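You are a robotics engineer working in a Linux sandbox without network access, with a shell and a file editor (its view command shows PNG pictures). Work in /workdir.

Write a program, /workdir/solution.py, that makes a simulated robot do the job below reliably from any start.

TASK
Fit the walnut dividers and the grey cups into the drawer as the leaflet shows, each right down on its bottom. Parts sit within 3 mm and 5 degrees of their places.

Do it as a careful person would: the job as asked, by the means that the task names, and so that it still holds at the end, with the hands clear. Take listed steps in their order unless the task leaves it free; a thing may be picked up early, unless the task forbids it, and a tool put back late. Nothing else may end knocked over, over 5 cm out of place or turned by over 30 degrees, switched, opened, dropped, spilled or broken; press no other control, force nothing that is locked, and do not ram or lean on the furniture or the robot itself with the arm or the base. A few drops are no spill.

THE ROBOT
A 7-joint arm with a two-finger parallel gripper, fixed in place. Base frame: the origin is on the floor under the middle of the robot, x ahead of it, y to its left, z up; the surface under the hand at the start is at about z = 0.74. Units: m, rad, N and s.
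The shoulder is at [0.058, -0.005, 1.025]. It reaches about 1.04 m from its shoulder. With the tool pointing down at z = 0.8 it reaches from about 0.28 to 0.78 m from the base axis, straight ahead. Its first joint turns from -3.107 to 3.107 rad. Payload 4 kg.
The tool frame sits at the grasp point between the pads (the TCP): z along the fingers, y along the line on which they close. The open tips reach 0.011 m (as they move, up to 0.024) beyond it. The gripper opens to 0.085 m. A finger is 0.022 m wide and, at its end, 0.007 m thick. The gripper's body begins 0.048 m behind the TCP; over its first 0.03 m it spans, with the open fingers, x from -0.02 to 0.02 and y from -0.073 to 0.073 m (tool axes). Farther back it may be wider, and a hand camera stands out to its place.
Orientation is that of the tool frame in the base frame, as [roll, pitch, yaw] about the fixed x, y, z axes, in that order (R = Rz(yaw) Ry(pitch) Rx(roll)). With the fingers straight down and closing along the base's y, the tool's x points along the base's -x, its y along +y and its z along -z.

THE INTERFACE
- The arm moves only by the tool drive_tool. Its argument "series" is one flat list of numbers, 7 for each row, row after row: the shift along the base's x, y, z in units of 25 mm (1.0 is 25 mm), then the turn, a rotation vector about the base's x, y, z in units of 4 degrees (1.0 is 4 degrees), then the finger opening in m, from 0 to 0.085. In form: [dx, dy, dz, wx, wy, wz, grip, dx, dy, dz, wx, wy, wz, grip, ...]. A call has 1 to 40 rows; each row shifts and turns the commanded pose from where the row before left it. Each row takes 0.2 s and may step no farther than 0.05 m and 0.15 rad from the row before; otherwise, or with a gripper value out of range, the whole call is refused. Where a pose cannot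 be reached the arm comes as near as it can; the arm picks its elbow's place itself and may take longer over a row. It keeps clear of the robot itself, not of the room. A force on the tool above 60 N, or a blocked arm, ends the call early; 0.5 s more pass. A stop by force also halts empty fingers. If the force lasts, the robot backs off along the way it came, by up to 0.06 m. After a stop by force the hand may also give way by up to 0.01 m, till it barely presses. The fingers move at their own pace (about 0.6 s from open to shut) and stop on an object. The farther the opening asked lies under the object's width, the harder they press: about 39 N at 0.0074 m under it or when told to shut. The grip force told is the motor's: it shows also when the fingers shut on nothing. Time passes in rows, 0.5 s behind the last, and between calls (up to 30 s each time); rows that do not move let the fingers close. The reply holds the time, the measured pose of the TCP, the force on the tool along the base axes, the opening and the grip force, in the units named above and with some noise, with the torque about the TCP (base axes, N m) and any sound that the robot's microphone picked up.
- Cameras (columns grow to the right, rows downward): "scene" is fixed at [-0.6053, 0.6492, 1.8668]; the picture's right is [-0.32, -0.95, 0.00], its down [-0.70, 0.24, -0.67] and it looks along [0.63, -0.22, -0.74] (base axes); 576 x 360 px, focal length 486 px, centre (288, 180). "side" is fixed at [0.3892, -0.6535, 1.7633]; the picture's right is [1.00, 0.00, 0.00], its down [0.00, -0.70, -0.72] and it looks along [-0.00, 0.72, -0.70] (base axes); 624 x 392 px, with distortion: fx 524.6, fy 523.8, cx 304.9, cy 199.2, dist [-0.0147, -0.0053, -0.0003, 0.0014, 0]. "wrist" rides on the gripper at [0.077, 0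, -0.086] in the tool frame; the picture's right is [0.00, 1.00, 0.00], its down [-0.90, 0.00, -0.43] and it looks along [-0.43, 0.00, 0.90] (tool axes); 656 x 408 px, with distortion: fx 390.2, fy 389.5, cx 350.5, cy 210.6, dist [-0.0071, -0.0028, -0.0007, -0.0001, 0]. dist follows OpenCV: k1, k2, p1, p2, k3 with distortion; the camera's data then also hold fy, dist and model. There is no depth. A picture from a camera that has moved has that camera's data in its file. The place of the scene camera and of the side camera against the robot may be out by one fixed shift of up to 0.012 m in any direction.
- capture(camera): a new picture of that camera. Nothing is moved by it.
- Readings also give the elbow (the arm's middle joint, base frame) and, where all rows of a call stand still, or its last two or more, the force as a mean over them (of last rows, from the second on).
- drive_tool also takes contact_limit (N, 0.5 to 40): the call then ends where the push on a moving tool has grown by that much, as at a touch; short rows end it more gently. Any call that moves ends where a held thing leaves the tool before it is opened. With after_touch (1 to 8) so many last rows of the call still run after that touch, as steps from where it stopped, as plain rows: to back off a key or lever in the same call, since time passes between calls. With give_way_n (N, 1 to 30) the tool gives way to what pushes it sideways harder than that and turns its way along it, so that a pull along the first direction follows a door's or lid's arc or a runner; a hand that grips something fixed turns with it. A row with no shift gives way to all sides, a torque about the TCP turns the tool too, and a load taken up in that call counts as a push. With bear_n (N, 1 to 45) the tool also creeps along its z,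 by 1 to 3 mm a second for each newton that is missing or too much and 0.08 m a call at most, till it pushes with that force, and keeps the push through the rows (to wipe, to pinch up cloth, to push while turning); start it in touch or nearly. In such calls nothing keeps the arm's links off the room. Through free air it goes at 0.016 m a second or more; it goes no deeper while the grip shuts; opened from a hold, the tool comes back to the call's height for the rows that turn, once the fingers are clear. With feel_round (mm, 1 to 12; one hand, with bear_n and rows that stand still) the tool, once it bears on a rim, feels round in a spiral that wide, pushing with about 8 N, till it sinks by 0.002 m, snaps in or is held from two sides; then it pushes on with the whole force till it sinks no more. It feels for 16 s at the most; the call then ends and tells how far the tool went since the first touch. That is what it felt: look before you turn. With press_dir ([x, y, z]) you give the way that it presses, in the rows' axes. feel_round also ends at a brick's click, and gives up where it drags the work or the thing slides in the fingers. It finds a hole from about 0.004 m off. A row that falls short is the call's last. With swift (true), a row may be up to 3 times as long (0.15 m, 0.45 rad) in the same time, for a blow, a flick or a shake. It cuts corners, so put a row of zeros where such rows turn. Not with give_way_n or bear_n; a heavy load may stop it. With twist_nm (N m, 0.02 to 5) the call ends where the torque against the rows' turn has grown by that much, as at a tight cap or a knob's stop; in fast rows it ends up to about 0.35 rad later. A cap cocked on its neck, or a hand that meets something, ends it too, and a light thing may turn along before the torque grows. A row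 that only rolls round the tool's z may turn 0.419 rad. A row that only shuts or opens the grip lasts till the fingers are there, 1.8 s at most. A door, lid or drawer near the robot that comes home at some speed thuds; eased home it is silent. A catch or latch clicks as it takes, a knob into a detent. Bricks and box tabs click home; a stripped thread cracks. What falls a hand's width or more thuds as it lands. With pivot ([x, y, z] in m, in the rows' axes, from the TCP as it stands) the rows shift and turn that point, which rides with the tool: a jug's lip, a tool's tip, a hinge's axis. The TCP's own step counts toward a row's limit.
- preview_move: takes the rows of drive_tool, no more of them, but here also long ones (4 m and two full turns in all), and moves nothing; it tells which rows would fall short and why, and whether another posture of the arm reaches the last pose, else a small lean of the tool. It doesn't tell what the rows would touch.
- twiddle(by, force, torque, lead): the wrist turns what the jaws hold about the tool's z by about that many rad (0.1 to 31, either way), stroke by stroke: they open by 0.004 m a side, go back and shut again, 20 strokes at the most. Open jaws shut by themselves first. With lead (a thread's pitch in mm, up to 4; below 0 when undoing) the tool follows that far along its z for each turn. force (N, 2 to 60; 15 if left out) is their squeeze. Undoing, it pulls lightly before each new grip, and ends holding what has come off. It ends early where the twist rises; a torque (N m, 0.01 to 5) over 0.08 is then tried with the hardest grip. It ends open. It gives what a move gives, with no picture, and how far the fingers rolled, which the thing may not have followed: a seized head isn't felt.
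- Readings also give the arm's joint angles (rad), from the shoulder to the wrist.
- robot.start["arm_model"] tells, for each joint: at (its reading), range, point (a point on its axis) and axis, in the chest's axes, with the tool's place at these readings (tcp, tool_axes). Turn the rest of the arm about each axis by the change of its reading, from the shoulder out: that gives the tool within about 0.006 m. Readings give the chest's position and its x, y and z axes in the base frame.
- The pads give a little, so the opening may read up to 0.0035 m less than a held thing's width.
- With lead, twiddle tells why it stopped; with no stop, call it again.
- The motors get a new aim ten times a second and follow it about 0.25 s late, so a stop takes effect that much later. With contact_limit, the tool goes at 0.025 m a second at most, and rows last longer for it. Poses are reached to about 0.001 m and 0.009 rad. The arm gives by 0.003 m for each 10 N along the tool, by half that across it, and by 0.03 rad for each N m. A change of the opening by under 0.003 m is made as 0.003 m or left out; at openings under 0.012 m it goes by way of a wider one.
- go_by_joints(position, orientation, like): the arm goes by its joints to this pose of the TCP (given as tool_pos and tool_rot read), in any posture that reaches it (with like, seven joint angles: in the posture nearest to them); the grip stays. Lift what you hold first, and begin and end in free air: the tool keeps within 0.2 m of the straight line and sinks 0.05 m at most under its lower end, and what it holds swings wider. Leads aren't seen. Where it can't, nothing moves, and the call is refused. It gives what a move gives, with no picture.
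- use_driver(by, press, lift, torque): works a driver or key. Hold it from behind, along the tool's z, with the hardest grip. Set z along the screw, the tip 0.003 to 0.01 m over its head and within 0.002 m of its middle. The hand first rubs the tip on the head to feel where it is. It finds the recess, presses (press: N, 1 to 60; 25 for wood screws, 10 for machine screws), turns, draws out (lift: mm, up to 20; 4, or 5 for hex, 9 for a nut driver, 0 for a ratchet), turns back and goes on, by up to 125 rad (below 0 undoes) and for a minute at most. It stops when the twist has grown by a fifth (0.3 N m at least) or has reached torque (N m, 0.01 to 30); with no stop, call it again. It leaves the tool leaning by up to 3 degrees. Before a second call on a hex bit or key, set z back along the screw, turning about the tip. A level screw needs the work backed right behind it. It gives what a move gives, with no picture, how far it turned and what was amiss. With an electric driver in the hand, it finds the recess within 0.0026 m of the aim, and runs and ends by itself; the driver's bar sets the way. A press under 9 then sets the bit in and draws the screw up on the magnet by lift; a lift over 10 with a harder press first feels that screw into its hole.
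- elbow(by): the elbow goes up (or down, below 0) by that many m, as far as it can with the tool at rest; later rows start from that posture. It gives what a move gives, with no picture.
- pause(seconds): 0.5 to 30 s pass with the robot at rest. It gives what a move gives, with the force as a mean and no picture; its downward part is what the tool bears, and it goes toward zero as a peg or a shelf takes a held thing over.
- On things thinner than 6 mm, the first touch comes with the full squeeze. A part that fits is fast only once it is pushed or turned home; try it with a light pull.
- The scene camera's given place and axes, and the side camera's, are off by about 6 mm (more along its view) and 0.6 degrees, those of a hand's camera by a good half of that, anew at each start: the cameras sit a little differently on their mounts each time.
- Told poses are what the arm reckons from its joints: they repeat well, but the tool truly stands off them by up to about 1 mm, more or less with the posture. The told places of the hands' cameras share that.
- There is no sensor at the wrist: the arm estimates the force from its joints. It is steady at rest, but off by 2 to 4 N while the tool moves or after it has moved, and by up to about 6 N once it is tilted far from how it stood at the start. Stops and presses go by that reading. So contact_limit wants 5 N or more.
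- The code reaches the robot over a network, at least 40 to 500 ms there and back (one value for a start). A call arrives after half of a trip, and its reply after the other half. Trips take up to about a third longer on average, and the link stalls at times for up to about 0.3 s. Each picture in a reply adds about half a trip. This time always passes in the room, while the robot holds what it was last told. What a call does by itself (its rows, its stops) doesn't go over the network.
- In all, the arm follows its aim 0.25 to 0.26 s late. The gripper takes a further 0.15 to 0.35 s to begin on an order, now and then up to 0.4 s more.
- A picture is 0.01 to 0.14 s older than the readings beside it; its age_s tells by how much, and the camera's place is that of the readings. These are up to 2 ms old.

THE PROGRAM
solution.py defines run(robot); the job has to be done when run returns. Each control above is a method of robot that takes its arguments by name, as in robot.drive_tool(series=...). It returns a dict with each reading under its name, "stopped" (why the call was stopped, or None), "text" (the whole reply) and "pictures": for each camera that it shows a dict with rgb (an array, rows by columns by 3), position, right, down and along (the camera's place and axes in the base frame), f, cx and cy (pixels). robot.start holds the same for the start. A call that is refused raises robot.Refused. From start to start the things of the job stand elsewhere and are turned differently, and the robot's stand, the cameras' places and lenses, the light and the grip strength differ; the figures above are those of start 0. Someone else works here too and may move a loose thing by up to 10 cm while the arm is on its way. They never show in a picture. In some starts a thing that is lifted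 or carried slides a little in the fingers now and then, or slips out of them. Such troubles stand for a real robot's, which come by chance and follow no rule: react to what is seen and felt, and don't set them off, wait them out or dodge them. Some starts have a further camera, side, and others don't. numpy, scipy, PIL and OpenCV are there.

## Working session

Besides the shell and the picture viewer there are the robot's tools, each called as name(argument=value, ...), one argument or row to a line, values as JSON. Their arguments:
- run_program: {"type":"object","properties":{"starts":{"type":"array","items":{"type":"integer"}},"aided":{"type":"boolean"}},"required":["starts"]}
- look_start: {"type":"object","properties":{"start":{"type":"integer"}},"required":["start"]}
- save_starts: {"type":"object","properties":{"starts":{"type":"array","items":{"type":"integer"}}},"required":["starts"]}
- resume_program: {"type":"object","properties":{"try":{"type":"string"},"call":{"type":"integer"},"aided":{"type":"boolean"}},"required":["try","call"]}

Start 0 reads:
t: 0.0
tool_pos: [0.4077, 0.1143, 1.0585]
tool_rot: [-3.142, 0.002, 3.142]
wrist_force: [0.0, 0.0, 0.0]
torque: [0.0, 0.0, 0.0]
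opening: 0.0851
grasp_force: 0.1
joint angles: [-0.475, 0.267, -1.004, 1.641, 0.23, 1.36, 2.58]
elbow: [0.1509, -0.0559, 1.4318]
chest position: [-0.0001, 0.0002, 1.0248]
chest axes: [[1.0, 0.0004, 0.0], [-0.0004, 1.0, 0.0], [0.0, 0.0, 1.0]]
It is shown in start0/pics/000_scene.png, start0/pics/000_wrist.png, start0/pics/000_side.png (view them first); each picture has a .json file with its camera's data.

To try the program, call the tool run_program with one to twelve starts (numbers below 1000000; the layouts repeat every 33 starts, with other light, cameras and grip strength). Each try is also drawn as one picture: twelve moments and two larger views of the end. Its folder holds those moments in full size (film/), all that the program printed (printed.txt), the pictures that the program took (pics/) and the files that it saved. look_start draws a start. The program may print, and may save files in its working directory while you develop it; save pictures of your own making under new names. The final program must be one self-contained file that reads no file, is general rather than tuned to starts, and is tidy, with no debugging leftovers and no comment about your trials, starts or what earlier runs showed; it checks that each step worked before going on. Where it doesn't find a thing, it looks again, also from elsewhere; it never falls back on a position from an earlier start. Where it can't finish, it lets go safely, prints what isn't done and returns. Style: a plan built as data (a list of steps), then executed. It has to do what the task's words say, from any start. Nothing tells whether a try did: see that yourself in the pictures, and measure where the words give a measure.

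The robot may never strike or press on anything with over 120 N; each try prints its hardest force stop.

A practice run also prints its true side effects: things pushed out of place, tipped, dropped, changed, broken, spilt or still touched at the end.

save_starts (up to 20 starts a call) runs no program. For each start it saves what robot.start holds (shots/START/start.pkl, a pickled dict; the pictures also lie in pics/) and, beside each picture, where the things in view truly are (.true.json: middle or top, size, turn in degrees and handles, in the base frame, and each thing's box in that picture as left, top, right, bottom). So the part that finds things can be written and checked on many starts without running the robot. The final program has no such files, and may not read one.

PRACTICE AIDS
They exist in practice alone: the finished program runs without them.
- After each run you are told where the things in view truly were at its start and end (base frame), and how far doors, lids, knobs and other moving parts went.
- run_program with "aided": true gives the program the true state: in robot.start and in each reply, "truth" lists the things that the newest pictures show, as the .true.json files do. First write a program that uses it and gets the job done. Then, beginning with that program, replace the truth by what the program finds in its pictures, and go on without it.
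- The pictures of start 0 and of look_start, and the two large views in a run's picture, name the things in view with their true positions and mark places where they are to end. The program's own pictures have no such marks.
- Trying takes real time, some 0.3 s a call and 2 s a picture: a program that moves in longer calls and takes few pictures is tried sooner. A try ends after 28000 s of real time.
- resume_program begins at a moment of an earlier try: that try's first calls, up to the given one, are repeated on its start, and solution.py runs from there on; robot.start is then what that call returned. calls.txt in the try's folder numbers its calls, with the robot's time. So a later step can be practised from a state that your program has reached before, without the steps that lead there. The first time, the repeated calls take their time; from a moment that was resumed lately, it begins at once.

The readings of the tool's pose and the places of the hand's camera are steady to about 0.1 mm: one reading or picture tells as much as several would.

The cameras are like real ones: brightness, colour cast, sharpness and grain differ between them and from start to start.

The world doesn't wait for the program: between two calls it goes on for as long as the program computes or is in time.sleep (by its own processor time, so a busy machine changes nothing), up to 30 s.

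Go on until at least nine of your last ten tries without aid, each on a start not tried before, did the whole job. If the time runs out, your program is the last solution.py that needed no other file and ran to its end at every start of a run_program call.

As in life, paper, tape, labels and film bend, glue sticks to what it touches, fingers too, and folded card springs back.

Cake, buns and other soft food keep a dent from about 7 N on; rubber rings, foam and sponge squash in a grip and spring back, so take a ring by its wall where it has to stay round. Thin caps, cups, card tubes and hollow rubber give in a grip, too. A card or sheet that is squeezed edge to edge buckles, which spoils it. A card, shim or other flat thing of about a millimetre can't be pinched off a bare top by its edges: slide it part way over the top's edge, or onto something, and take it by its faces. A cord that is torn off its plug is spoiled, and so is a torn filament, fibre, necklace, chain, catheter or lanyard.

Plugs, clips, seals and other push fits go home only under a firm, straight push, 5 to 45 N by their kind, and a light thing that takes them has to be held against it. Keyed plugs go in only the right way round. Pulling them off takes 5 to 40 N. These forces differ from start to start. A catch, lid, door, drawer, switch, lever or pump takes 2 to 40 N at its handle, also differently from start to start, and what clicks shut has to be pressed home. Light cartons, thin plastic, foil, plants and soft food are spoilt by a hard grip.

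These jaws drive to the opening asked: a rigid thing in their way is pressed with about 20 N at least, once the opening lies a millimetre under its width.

```bash
cd /workdir; ls -laR . | head -50; cat start0/pics/*.json; nproc; free -g; python3 -c "import cv2, scipy, numpy; print(cv2.__version__, scipy.__version__, numpy.__version__)"
```

```text
.:
total 16
drwxr-xr-x  4 agent agent 4096 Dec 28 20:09 .
drwxr-xr-x 22 root  root  4096 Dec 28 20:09 ..
drwxr-xr-x  2 agent agent 4096 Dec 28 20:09 pics
drwxr-xr-x  3 agent agent 4096 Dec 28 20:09 start0

./pics:
total 8
drwxr-xr-x 2 agent agent 4096 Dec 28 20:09 .
drwxr-xr-x 4 agent agent 4096 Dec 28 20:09 ..

./start0:
total 12
drwxr-xr-x 3 agent agent 4096 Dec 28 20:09 .
drwxr-xr-x 4 agent agent 4096 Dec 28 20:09 ..
drwxr-xr-x 2 agent agent 4096 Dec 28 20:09 pics

./start0/pics:
total 1136
drwxr-xr-x 2 agent agent   4096 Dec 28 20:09 .
drwxr-xr-x 3 agent agent   4096 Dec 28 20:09 ..
-rw-r--r-- 1 agent agent    200 Jan  1  1970 000_scene.json
-rw-r--r-- 1 agent agent 330043 Jan  1  1970 000_scene.png
-rw-r--r-- 1 agent agent    275 Jan  1  1970 000_side.json
-rw-r--r-- 1 agent agent 422806 Jan  1  1970 000_side.png
-rw-r--r-- 1 agent agent    276 Jan  1  1970 000_wrist.json
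-rw-r--r-- 1 agent agent 383627 Jan  1  1970 000_wrist.png
{"position": [-0.6053, 0.6492, 1.8668], "right": [-0.3227, -0.9465, 0.0], "down": [-0.7027, 0.2396, -0.6699], "along": [0.6341, -0.2162, -0.7424], "f": 485.8, "cx": 288.0, "cy": 180.0, "age_s": 0.029}{"position": [0.3892, -0.6535, 1.7633], "right": [1.0, 0.0048, 0.0], "down": [0.0033, -0.6969, -0.7171], "along": [-0.0034, 0.7171, -0.6969], "f": 524.6, "cx": 304.9, "cy": 199.2, "fy": 523.8, "dist": [-0.0147, -0.0053, -0.0003, 0.0014, 0], "model": "radial", "age_s": 0.045}{"position": [0.33, 0.1144, 1.1439], "right": [0.0002, 1.0, -0.0003], "down": [0.9022, -0.0001, 0.4313], "along": [0.4313, -0.0004, -0.9022], "f": 390.2, "cx": 350.5, "cy": 210.6, "fy": 389.5, "dist": [-0.0071, -0.0028, -0.0007, -0.0001, 0], "model": "radial", "age_s": 0.022}2
               total        used        free      shared  buff/cache   available
Mem:               3           0           3           0           0           3
Swap:              0           0           0
4.12.0 1.16.1 2.3.5
```

View /workdir/start0/pics/000_scene.png

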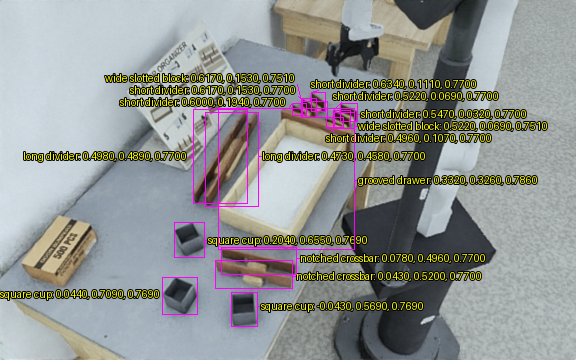

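View /workdir/start0/pics/000_wrist.png

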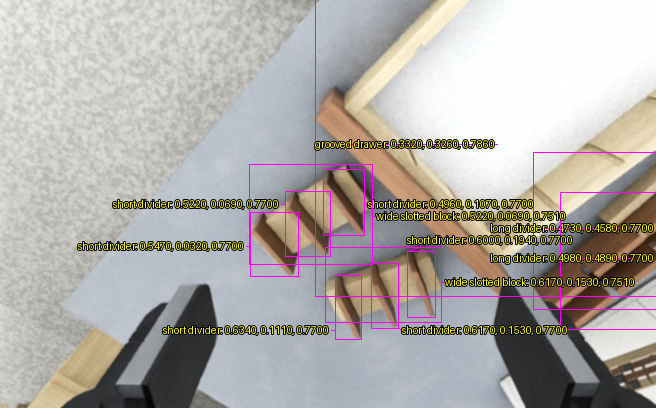

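View /workdir/start0/pics/000_side.png

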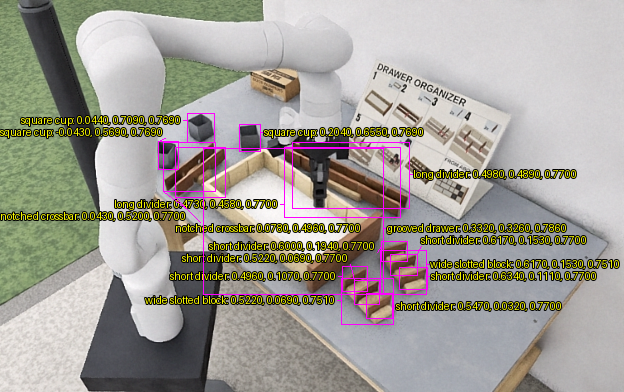

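save_starts(
  starts=[0,1,2,3,4,5,6,7,8,9,10,11,12,13,14,15,16,17,18,19],
)

```text
shots/0: start.pkl, pics/000_scene.true.json, pics/000_wrist.true.json, pics/000_side.true.json
shots/1: start.pkl, pics/000_scene.true.json, pics/000_wrist.true.json, pics/000_side.true.json
shots/2: start.pkl, pics/000_scene.true.json, pics/000_wrist.true.json, pics/000_side.true.json
shots/3: start.pkl, pics/000_scene.true.json, pics/000_wrist.true.json, pics/000_side.true.json
shots/4: start.pkl, pics/000_scene.true.json, pics/000_wrist.true.json, pics/000_side.true.json
shots/5: start.pkl, pics/000_scene.true.json, pics/000_wrist.true.json, pics/000_side.true.json
shots/6: start.pkl, pics/000_scene.true.json, pics/000_wrist.true.json, pics/000_side.true.json
shots/7: start.pkl, pics/000_scene.true.json, pics/000_wrist.true.json, pics/000_side.true.json
shots/8: start.pkl, pics/000_scene.true.json, pics/000_wrist.true.json, pics/000_side.true.json
shots/9: start.pkl, pics/000_scene.true.json, pics/000_wrist.true.json, pics/000_side.true.json
shots/10: start.pkl, pics/000_scene.true.json, pics/000_wrist.true.json, pics/000_side.true.json
shots/11: start.pkl, pics/000_scene.true.json, pics/000_wrist.true.json, pics/000_side.true.json
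shots/12: start.pkl, pics/000_scene.true.json, pics/000_wrist.true.json, pics/000_side.true.json
shots/13: start.pkl, pics/000_scene.true.json, pics/000_wrist.true.json, pics/000_side.true.json
shots/14: start.pkl, pics/000_scene.true.json, pics/000_wrist.true.json, pics/000_side.true.json
shots/15: start.pkl, pics/000_scene.true.json, pics/000_wrist.true.json, pics/000_side.true.json
shots/16: start.pkl, pics/000_scene.true.json, pics/000_wrist.true.json, pics/000_side.true.json
shots/17: start.pkl, pics/000_scene.true.json, pics/000_wrist.true.json, pics/000_side.true.json
shots/18: start.pkl, pics/000_scene.true.json, pics/000_wrist.true.json, pics/000_side.true.json
shots/19: start.pkl, pics/000_scene.true.json, pics/000_wrist.true.json, pics/000_side.true.json
```

look_start(
  start=1,
)

```text
t: 0.0
tool_pos: [0.1817, 0.4224, 1.063]
tool_rot: [-3.142, 0.0, -3.141]
wrist_force: [0.0, 0.0, 0.0]
torque: [0.0, 0.0, 0.0]
opening: 0.0853
grasp_force: 0.1
joint angles: [1.286, 0.314, 0.0, 1.426, 0.0, 1.403, 1.855]
elbow: [0.102, 0.123, 1.4248]
chest position: [-0.0, -0.0, 1.0247]
chest axes: [[1.0, 0.0004, 0.0], [-0.0004, 1.0, 0.0], [0.0, 0.0, 1.0]]
pictures: runs/002_start1/pics/000_scene.png, runs/002_start1/pics/000_wrist.png, runs/002_start1/pics/000_side.png
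```

save_starts(
  starts=[20,21,22,23,24,25,26,27,28,29,30,31,32],
)

```text
shots/20: start.pkl, pics/000_scene.true.json, pics/000_wrist.true.json, pics/000_side.true.json
shots/21: start.pkl, pics/000_scene.true.json, pics/000_wrist.true.json, pics/000_side.true.json
shots/22: start.pkl, pics/000_scene.true.json, pics/000_wrist.true.json, pics/000_side.true.json
shots/23: start.pkl, pics/000_scene.true.json, pics/000_wrist.true.json, pics/000_side.true.json
shots/24: start.pkl, pics/000_scene.true.json, pics/000_wrist.true.json, pics/000_side.true.json
shots/25: start.pkl, pics/000_scene.true.json, pics/000_wrist.true.json, pics/000_side.true.json
shots/26: start.pkl, pics/000_scene.true.json, pics/000_wrist.true.json, pics/000_side.true.json
shots/27: start.pkl, pics/000_scene.true.json, pics/000_wrist.true.json, pics/000_side.true.json
shots/28: start.pkl, pics/000_scene.true.json, pics/000_wrist.true.json, pics/000_side.true.json
shots/29: start.pkl, pics/000_scene.true.json, pics/000_wrist.true.json, pics/000_side.true.json
shots/30: start.pkl, pics/000_scene.true.json, pics/000_wrist.true.json, pics/000_side.true.json
shots/31: start.pkl, pics/000_scene.true.json, pics/000_wrist.true.json, pics/000_side.true.json
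shots/32: start.pkl, pics/000_scene.true.json, pics/000_wrist.true.json, pics/000_side.true.json
```

```bash
cd /workdir; ls -R shots/0; cat shots/0/pics/000_scene.true.json; echo; python3 -c "
import pickle
s=pickle.load(open('shots/0/start.pkl','rb'))
for k,v in s.items():
    if k=='pictures':
        for c,p in v.items(): print(c,{a:(b if a!='rgb' else b.shape) for a,b in p.items()})
    else: print(k,repr(v))
"
```

```text
shots/0:
pics
start.pkl

shots/0/pics:
000_scene.json
000_scene.png
000_scene.true.json
000_side.json
000_side.png
000_side.true.json
000_wrist.json
000_wrist.png
000_wrist.true.json
{"time_s": 0.0, "things": [{"name": "long divider", "centre": [0.473, 0.458, 0.77], "size": [0.395, 0.009, 0.044], "yaw": -38.0, "tilt": 0, "foot_top_z": [0.748, 0.792], "box": [205, 112, 258, 206]}, {"name": "long divider", "centre": [0.498, 0.489, 0.77], "size": [0.395, 0.009, 0.044], "yaw": -38.0, "tilt": 0, "foot_top_z": [0.748, 0.792], "box": [193, 109, 247, 203]}, {"name": "notched crossbar", "centre": [0.043, 0.52, 0.77], "size": [0.006, 0.202, 0.044], "yaw": -34.0, "tilt": 0, "foot_top_z": [0.748, 0.792], "box": [215, 260, 292, 288]}, {"name": "notched crossbar", "centre": [0.078, 0.496, 0.77], "size": [0.006, 0.202, 0.044], "yaw": -34.0, "tilt": 0, "foot_top_z": [0.748, 0.792], "box": [221, 247, 296, 274]}, {"name": "short divider", "centre": [0.496, 0.107, 0.77], "size": [0.006, 0.065, 0.044], "yaw": -56.0, "tilt": 0, "foot_top_z": [0.748, 0.792], "box": [326, 117, 343, 127]}, {"name": "short divider", "centre": [0.522, 0.069, 0.77], "size": [0.006, 0.065, 0.044], "yaw": -56.0, "tilt": 0, "foot_top_z": [0.748, 0.792], "box": [333, 110, 350, 128]}, {"name": "short divider", "centre": [0.547, 0.032, 0.77], "size": [0.006, 0.065, 0.044], "yaw": -56.0, "tilt":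 0, "foot_top_z": [0.748, 0.792], "box": [340, 103, 357, 121]}, {"name": "short divider", "centre": [0.6, 0.194, 0.77], "size": [0.006, 0.065, 0.044], "yaw": -68.0, "tilt": 0, "foot_top_z": [0.748, 0.792], "box": [292, 103, 306, 115]}, {"name": "short divider", "centre": [0.617, 0.153, 0.77], "size": [0.006, 0.065, 0.044], "yaw": -68.0, "tilt": 0, "foot_top_z": [0.748, 0.792], "box": [302, 98, 316, 117]}, {"name": "short divider", "centre": [0.634, 0.111, 0.77], "size": [0.006, 0.065, 0.044], "yaw": -68.0, "tilt": 0, "foot_top_z": [0.748, 0.792], "box": [311, 92, 325, 111]}, {"name": "square cup", "centre": [-0.043, 0.569, 0.769], "size": [0.057, 0.057, 0.058], "yaw": -103.0, "tilt": 0, "foot_top_z": [0.74, 0.798], "box": [231, 292, 257, 326]}, {"name": "square cup", "centre": [0.044, 0.709, 0.769], "size": [0.057, 0.057, 0.058], "yaw": -135.0, "tilt": 0, "foot_top_z": [0.74, 0.798], "box": [162, 277, 197, 314]}, {"name": "square cup", "centre": [0.204, 0.655, 0.769], "size": [0.057, 0.057, 0.058], "yaw": -78.0, "tilt": 0, "foot_top_z": [0.74, 0.798], "box": [174, 222, 204, 257]}, {"name": "wide slotted block", "centre": [0.522, 0.069, 0.751], "size": [0.13, 0.05, 0.022], "yaw": -56.0, "tilt": 0, "foot_top_z": [0.74, 0.762], "box": [334, 112, 354, 128]}, {"name": "grooved drawer", "centre": [0.332, 0.326, 0.786], "size": [0.433, 0.248, 0.092], "yaw": -45.0, "tilt": 0, "foot_top_z": [0.74, 0.832], "box": [218, 108, 354, 249]}, {"name": "wide slotted block", "centre": [0.617, 0.153, 0.751], "size": [0.13, 0.05, 0.022], "yaw": -68.0, "tilt": 0, "foot_top_z": [0.74, 0.762], "box": [301, 101, 327, 117]}]}
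stopped None
text 't: 0.0\ntool_pos: [0.4077, 0.1143, 1.0585]\ntool_rot: [-3.142, 0.002, 3.142]\nwrist_force: [0.0, 0.0, 0.0]\ntorque: [0.0, 0.0, 0.0]\nopening: 0.0851\ngrasp_force: 0.1\njoint angles: [-0.475, 0.267, -1.004, 1.641, 0.23, 1.36, 2.58]\nelbow: [0.1509, -0.0559, 1.4318]\nchest position: [-0.0001, 0.0002, 1.0248]\nchest axes: [[1.0, 0.0004, 0.0], [-0.0004, 1.0, 0.0], [0.0, 0.0, 1.0]]'
t 0.0
tool_pos [0.4077, 0.1143, 1.0585]
tool_rot [-3.142, 0.002, 3.142]
wrist_force [0.0, 0.0, 0.0]
torque [0.0, 0.0, 0.0]
opening 0.0851
grasp_force 0.1
joint angles [-0.475, 0.267, -1.004, 1.641, 0.23, 1.36, 2.58]
elbow [0.1509, -0.0559, 1.4318]
chest position [-0.0001, 0.0002, 1.0248]
chest axes [[1.0, 0.0004, 0.0], [-0.0004, 1.0, 0.0], [0.0, 0.0, 1.0]]
scene {'position': array([-0.6053,  0.6492,  1.8668]), 'right': array([-0.3227, -0.9465,  0.    ]), 'down': array([-0.7027,  0.2396, -0.6699]), 'along': array([ 0.6341, -0.2162, -0.7424]), 'f': 485.8, 'cx': 288.0, 'cy': 180.0, 'age_s': 0.029, 'rgb': (360, 576, 3)}
wrist {'position': array([0.33  , 0.1144, 1.1439]), 'right': array([ 2.e-04,  1.e+00, -3.e-04]), 'down': array([ 9.022e-01, -1.000e-04,  4.313e-01]), 'along': array([ 4.313e-01, -4.000e-04, -9.022e-01]), 'f': 390.2, 'cx': 350.5, 'cy': 210.6, 'fy': 389.5, 'dist': array([-0.0071, -0.0028, -0.0007, -0.0001,  0.    ]), 'model': 'radial', 'age_s': 0.022, 'rgb': (408, 656, 3)}
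side {'position': array([ 0.3892, -0.6535,  1.7633]), 'right': array([1.    , 0.0048, 0.    ]), 'down': array([ 0.0033, -0.6969, -0.7171]), 'along': array([-0.0034,  0.7171, -0.6969]), 'f': 524.6, 'cx': 304.9, 'cy': 199.2, 'fy': 523.8, 'dist': array([-0.0147, -0.0053, -0.0003,  0.0014,  0.    ]), 'model': 'radial', 'age_s': 0.045, 'rgb': (392, 624, 3)}
arm_model {'at': [-0.47386, 0.26738, -1.00391, 1.64026, 0.23003, 1.35944, 2.5789], 'range': [[-3.05433, 3.05433], [-2.19911, 2.19911], [-3.05433, 3.05433], [0.03491, 2.53073], [-3.05433, 3.05433], [-2.04204, 2.04204], [-3.05433, 3.05433]], 'point': [[0.06, 0.0, -0.1284], [0.0575, -0.0048, 0.0], [0.1041, -0.0358, 0.2029], [0.1505, -0.0558, 0.4072], [0.3199, 0.0583, 0.3652], [0.4075, 0.1137, 0.3431], [0.4076, 0.1139, 0.1757]], 'axis': [[0.0, 0.0, 1.0], [0.4564, 0.8898, 0.0], [-0.2351, 0.1206, -0.9645], [-0.4789, 0.8491, 0.2229], [-0.8275, -0.5214, 0.2085], [-0.5331, 0.8461, -0.0001], [-0.0011, -0.0006, 1.0]], 'slides': [False, False, False, False, False, False, False], 'tcp': [0.4078, 0.114, 0.0336], 'tool_axes': [[-1.0, 0.0004, -0.0011], [0.0004, 1.0, 0.0006], [0.0011, 0.0006, -1.0]]}
```

View /workdir/runs/002_start1/pics/000_scene.png

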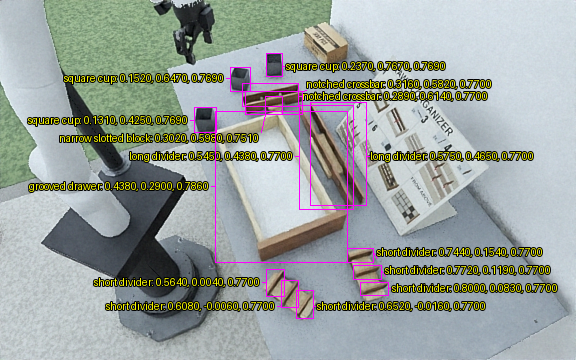

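```bash
cd /workdir; mkdir -p dev v; cat > dev/common.py <<'E'
import pickle, json, glob, numpy as np, cv2
def load(s): return pickle.load(open(f'/workdir/shots/{s}/start.pkl','rb'))
def truth(s):
    out=[]
    for f in sorted(glob.glob(f'/workdir/shots/{s}/pics/*.true.json')):
        for t in json.load(open(f))['things']:
            if not any(t['name']==o['name'] and t['centre']==o['centre'] for o in out): out.append(t)
    return out
def save(name,rgb): cv2.imwrite(f'/workdir/v/{name}.png',np.ascontiguousarray(rgb[...,::-1]))
def sheet(ims,cols):
    h=max(i.shape[0] for i in ims); w=max(i.shape[1] for i in ims)
    rows=(len(ims)+cols-1)//cols
    S=np.zeros((rows*h,cols*w,3),np.uint8)
    for k,i in enumerate(ims):
        S[k//cols*h:k//cols*h+i.shape[0],k%cols*w:k%cols*w+i.shape[1]]=i
    return S
E
cd dev; python3 -c "
from common import *
for g in range(4):
    ims=[]
    for s in range(g*9,min(33,g*9+9)):
        im=load(s)['pictures']['scene']['rgb'].copy(); cv2.putText(im,str(s),(5,25),0,0.9,(255,0,0),2); ims.append(im)
    save(f'scenes{g}',sheet(ims,3))
from collections import Counter
for s in range(33):
    st=load(s); T=truth(s)
    d=[t for t in T if 'drawer' in t['name']][0]
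    print(s,list(st['pictures']),st['tool_pos'],d['centre'],d['size'],d['yaw'],dict(Counter(t['name'] for t in T)))
"
```

```text
0 ['scene', 'wrist', 'side'] [0.4077, 0.1143, 1.0585] [0.332, 0.326, 0.786] [0.433, 0.248, 0.092] -45.0 {'long divider': 2, 'notched crossbar': 2, 'short divider': 6, 'square cup': 3, 'wide slotted block': 2, 'grooved drawer': 1}
1 ['scene', 'wrist', 'side'] [0.1817, 0.4224, 1.063] [0.438, 0.29, 0.786] [0.433, 0.248, 0.092] -45.0 {'long divider': 2, 'notched crossbar': 2, 'short divider': 6, 'square cup': 3, 'narrow slotted block': 1, 'grooved drawer': 1}
2 ['scene', 'wrist', 'side'] [0.5363, 0.0886, 1.0108] [0.465, -0.155, 0.786] [0.433, 0.248, 0.092] -90.0 {'long divider': 2, 'notched crossbar': 2, 'short divider': 6, 'square cup': 3, 'narrow slotted block': 1, 'long slotted block': 1, 'grooved drawer': 1}
3 ['scene', 'wrist', 'side'] [0.3467, 0.257, 1.0975] [0.296, 0.432, 0.786] [0.433, 0.248, 0.092] -45.0 {'long divider': 2, 'notched crossbar': 2, 'short divider': 6, 'square cup': 3, 'grooved drawer': 1, 'wide slotted block': 1}
4 ['scene', 'wrist', 'side'] [0.4493, -0.0987, 1.0503] [0.415, 0.045, 0.786] [0.433, 0.248, 0.092] -90.0 {'long divider': 2, 'notched crossbar': 2, 'short divider': 6, 'square cup': 3, 'grooved drawer': 1, 'wide slotted block': 2}Traceback (most recent call last):
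  File "<string>", line 11, in <module>
    d=[t for t in T if 'drawer' in t['name']][0]
      ~~~~~~~~~~~~~~~~~~~~~~~~~~~~~~~~~~~~~~~^^^
IndexError: list index out of range
```

View /workdir/v/scenes0.png

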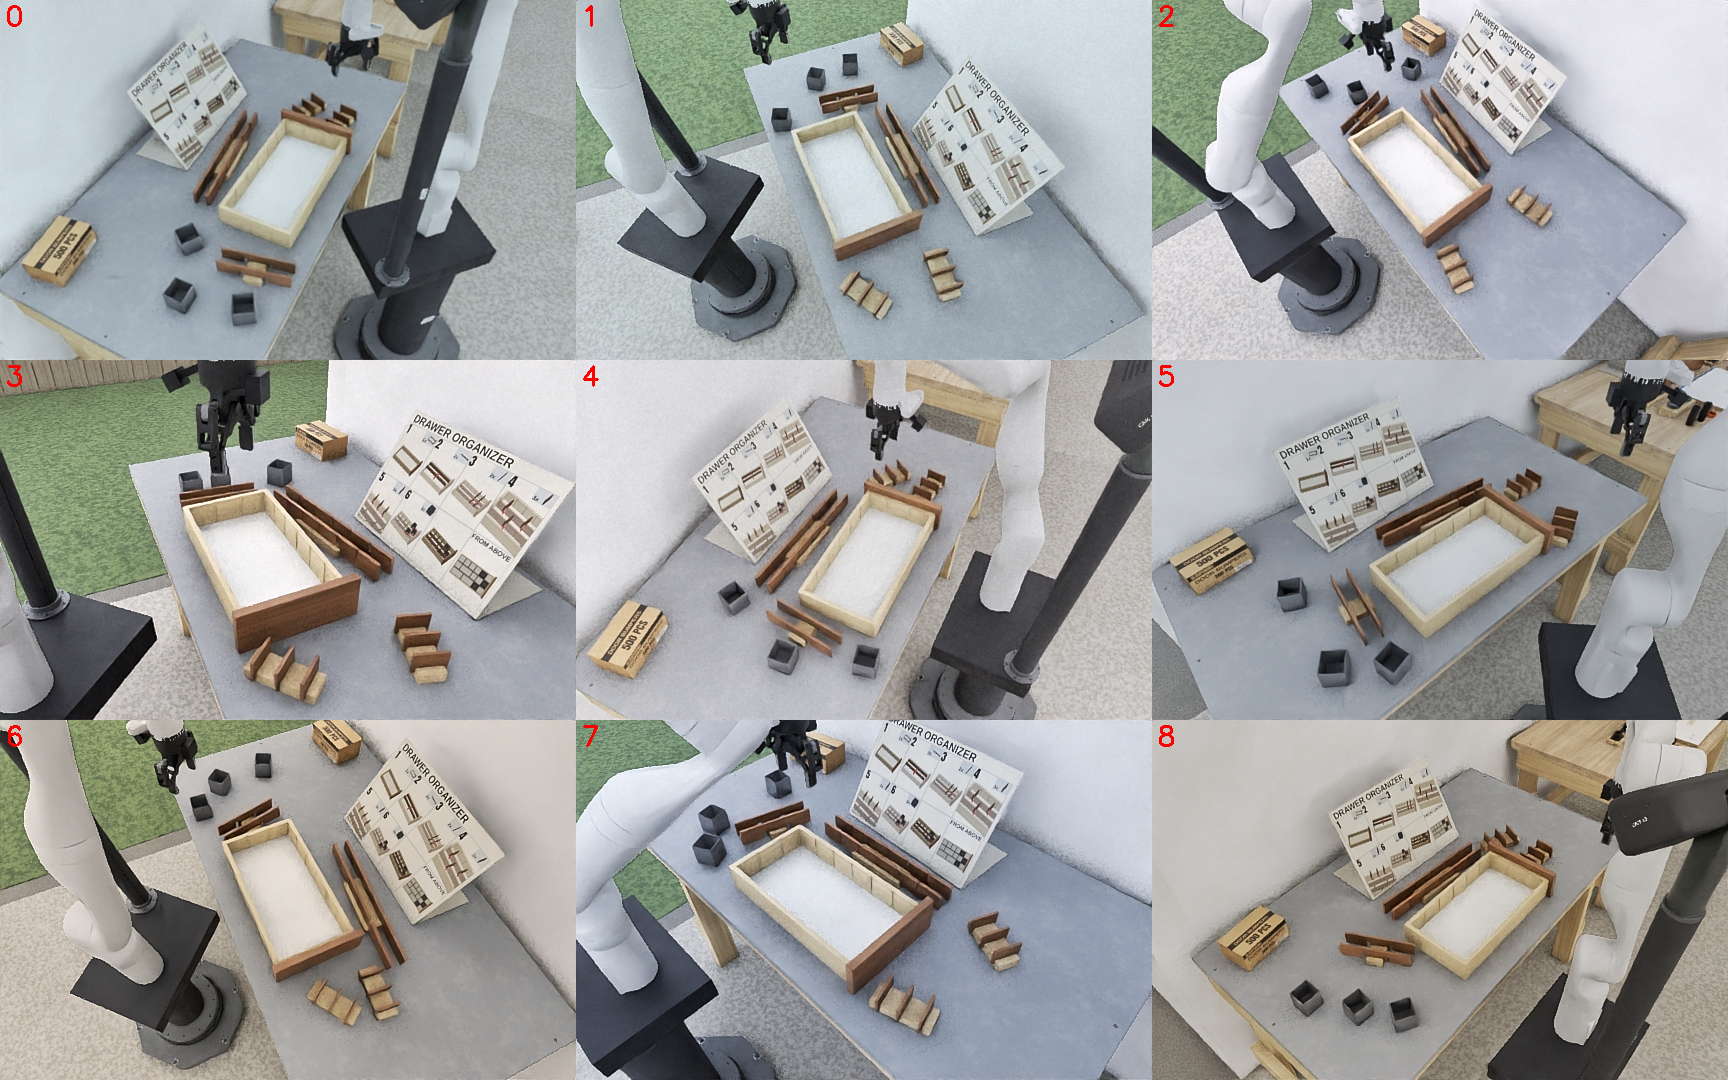

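```bash
cd /workdir/dev; python3 -c "
from common import *
from collections import Counter
for s in range(33):
    st=load(s); T=truth(s)
    d=[t for t in T if 'drawer' in t['name']]
    d=(d[0]['centre'],d[0]['size'],d[0]['yaw']) if d else None
    print(s,len(st['pictures']),st['tool_pos'],d,list(Counter(t['name'] for t in T).values())[:4], st['joint angles'])
sz={}
for s in range(33):
    for t in truth(s): sz.setdefault(t['name'],set()).add((tuple(t['size']),tuple(t['foot_top_z'])))
for k,v in sz.items(): print(k,v)
"
```

```text
0 3 [0.4077, 0.1143, 1.0585] ([0.332, 0.326, 0.786], [0.433, 0.248, 0.092], -45.0) [2, 2, 6, 3] [-0.475, 0.267, -1.004, 1.641, 0.23, 1.36, 2.58]
1 3 [0.1817, 0.4224, 1.063] ([0.438, 0.29, 0.786], [0.433, 0.248, 0.092], -45.0) [2, 2, 6, 3] [1.286, 0.314, 0.0, 1.426, 0.0, 1.403, 1.855]
2 3 [0.5363, 0.0886, 1.0108] ([0.465, -0.155, 0.786], [0.433, 0.248, 0.092], -90.0) [2, 2, 6, 3] [-0.356, 0.623, -0.965, 1.374, 0.51, 1.403, 2.539]
3 3 [0.3467, 0.257, 1.0975] ([0.296, 0.432, 0.786], [0.433, 0.248, 0.092], -45.0) [2, 2, 6, 3] [0.613, 0.18, -0.141, 1.496, 0.026, 1.47, 2.389]
4 3 [0.4493, -0.0987, 1.0503] ([0.415, 0.045, 0.786], [0.433, 0.248, 0.092], -90.0) [2, 2, 6, 3] [0.312, 0.264, 0.738, 1.599, -0.182, 1.349, -2.693]
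5 3 [0.0294, -0.3757, 1.0912] None [2, 2, 6, 3] [-1.635, 0.154, 0.024, 1.545, -0.005, 1.442, -1.482]
6 3 [0.0151, 0.4266, 1.0057] ([0.332, 0.326, 0.786], [0.433, 0.248, 0.092], -45.0) [2, 2, 6, 3] [1.66, 0.325, -0.014, 1.599, 0.003, 1.22, 1.466]
7 3 [0.5158, -0.037, 1.0286] ([0.465, -0.155, 0.786], [0.433, 0.248, 0.092], -90.0) [2, 2, 6, 3] [-0.794, 0.869, -1.581, 1.424, 0.874, 1.67, 2.47]
8 3 [0.1976, -0.3202, 1.098] ([0.465, -0.155, 0.786], [0.433, 0.248, 0.092], -90.0) [2, 2, 6, 3] [-1.14, 0.086, 0.033, 1.602, -0.003, 1.454, -1.969]
9 3 [0.4309, -0.1592, 1.0965] ([0.415, -0.105, 0.786], [0.433, 0.248, 0.092], -90.0) [2, 2, 6, 3] [-0.017, 0.225, 0.51, 1.463, -0.11, 1.482, -2.616]
10 3 [0.3975, -0.231, 1.1076] ([0.515, 0.045, 0.786], [0.433, 0.248, 0.092], -90.0) [2, 2, 6, 3] [-0.3, 0.23, 0.401, 1.41, -0.091, 1.52, -2.445]
11 3 [0.4652, 0.0044, 1.0121] ([0.465, 0.145, 0.786], [0.433, 0.248, 0.092], -90.0) [2, 2, 6, 3] [-0.833, 0.737, -1.529, 1.634, 0.74, 1.494, 2.388]
12 3 [0.4581, 0.0729, 1.0224] ([0.415, 0.045, 0.786], [0.433, 0.248, 0.092], -90.0) [2, 2, 6, 3] [-0.532, 0.431, -1.035, 1.616, 0.38, 1.312, 2.583]
13 3 [0.4829, 0.2495, 1.0516] ([0.261, 0.396, 0.786], [0.433, 0.248, 0.092], -45.0) [2, 2, 6, 3] [0.281, 0.476, -0.421, 1.258, 0.19, 1.443, 2.459]
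14 3 [0.1971, 0.4381, 1.0213] ([0.297, 0.361, 0.786], [0.433, 0.248, 0.092], -45.0) [2, 2, 6, 3] [1.26, 0.38, -0.007, 1.464, 0.002, 1.297, 1.878]
15 3 [0.2976, -0.3992, 1.0253] ([0.396, -0.261, 0.786], [0.433, 0.248, 0.092], -135.0) [2, 2, 6, 3] [-1.038, 0.391, -0.003, 1.433, 0.002, 1.318, -2.105]
16 3 [-0.0081, 0.3764, 1.0992] None [2, 2, 6, 3] [1.724, 0.166, -0.026, 1.504, 0.005, 1.47, 1.391]
17 3 [0.42, 0.1882, 1.0422] ([0.332, 0.396, 0.786], [0.433, 0.248, 0.092], -45.0) [2, 2, 6, 3] [0.0, 0.309, -0.642, 1.571, 0.187, 1.325, 2.475]
18 3 [0.3283, 0.2739, 1.0479] ([0.415, 0.145, 0.786], [0.433, 0.248, 0.092], -90.0) [2, 2, 6, 3] [0.712, 0.194, -0.098, 1.637, 0.019, 1.312, 2.327]
19 3 [0.5435, -0.0049, 1.0052] ([0.565, 0.095, 0.786], [0.433, 0.248, 0.092], -90.0) [2, 2, 6, 3] [-0.539, 0.613, -0.93, 1.389, 0.489, 1.377, 2.747]
20 3 [0.459, 0.03, 1.095] ([0.415, 0.095, 0.786], [0.433, 0.248, 0.092], -90.0) [2, 2, 6, 3] [-0.773, 0.628, -1.56, 1.436, 0.634, 1.67, 2.429]
21 3 [0.4512, 0.0904, 1.1002] ([0.415, 0.195, 0.786], [0.433, 0.248, 0.092], -90.0) [2, 2, 6, 3] [-0.555, 0.426, -1.203, 1.421, 0.396, 1.559, 2.524]
22 3 [0.2233, 0.4025, 1.0547] ([0.261, 0.396, 0.786], [0.433, 0.248, 0.092], -45.0) [2, 2, 6, 3] [1.143, 0.305, -0.056, 1.466, 0.017, 1.37, 1.943]
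23 3 [0.0063, 0.3765, 1.0969] None [2, 2, 6, 3] [1.696, 0.162, -0.014, 1.517, 0.0, 1.463, 1.433]
24 3 [0.2167, 0.4053, 1.0108] ([0.296, 0.361, 0.786], [0.433, 0.248, 0.092], -45.0) [2, 2, 6, 3] [1.196, 0.332, -0.002, 1.569, 0.0, 1.239, 1.944]
25 3 [0.2751, 0.3399, 1.1015] ([0.415, 0.195, 0.786], [0.433, 0.248, 0.092], -90.0) [2, 2, 6, 3] [0.981, 0.215, -0.03, 1.436, 0.007, 1.492, 2.131]
26 3 [0.5336, -0.1022, 1.0167] ([0.415, 0.045, 0.786], [0.433, 0.248, 0.092], -90.0) [2, 2, 6, 3] [0.236, 0.501, 0.737, 1.401, -0.335, 1.367, -2.635]
27 3 [0.306, 0.3437, 1.0153] ([0.297, 0.361, 0.786], [0.433, 0.248, 0.092], -45.0) [2, 2, 6, 3] [0.941, 0.302, -0.007, 1.599, 0.0, 1.239, 2.194]
28 3 [0.1153, 0.4591, 1.0495] ([0.367, 0.361, 0.786], [0.433, 0.248, 0.092], -45.0) [2, 2, 6, 3] [1.475, 0.372, 0.038, 1.384, -0.014, 1.386, 1.707]
29 3 [0.4713, 0.2716, 1.0165] ([0.515, 0.195, 0.786], [0.433, 0.248, 0.092], -90.0) [2, 2, 6, 3] [0.412, 0.48, -0.278, 1.344, 0.133, 1.333, 2.45]
30 3 [0.4178, 0.1918, 1.1076] ([0.332, 0.396, 0.786], [0.433, 0.248, 0.092], -45.0) [2, 2, 6, 3] [0.103, 0.26, -0.522, 1.395, 0.129, 1.52, 2.525]
31 3 [0.4833, -0.0905, 1.092] ([0.415, -0.105, 0.786], [0.433, 0.248, 0.092], -90.0) [2, 2, 6, 3] [0.182, 0.305, 0.562, 1.381, -0.161, 1.501, -2.77]
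32 3 [0.5375, 0.0826, 1.0165] ([0.403, 0.396, 0.786], [0.433, 0.248, 0.092], -45.0) [2, 2, 6, 3] [-0.367, 0.616, -0.962, 1.36, 0.499, 1.415, 2.56]
long divider {((0.395, 0.009, 0.044), (0.748, 0.792))}
notched crossbar {((0.006, 0.202, 0.044), (0.748, 0.792))}
short divider {((0.006, 0.065, 0.044), (0.748, 0.792))}
square cup {((0.057, 0.057, 0.058), (0.74, 0.798))}
wide slotted block {((0.13, 0.05, 0.022), (0.74, 0.762))}
grooved drawer {((0.433, 0.248, 0.092), (0.74, 0.832))}
narrow slotted block {((0.076, 0.048, 0.022), (0.74, 0.762))}
long slotted block {((0.072, 0.16, 0.022), (0.74, 0.762))}
drawer leaflet {((0.42, 0.193, 0.265), (0.74, 1.005))}
```

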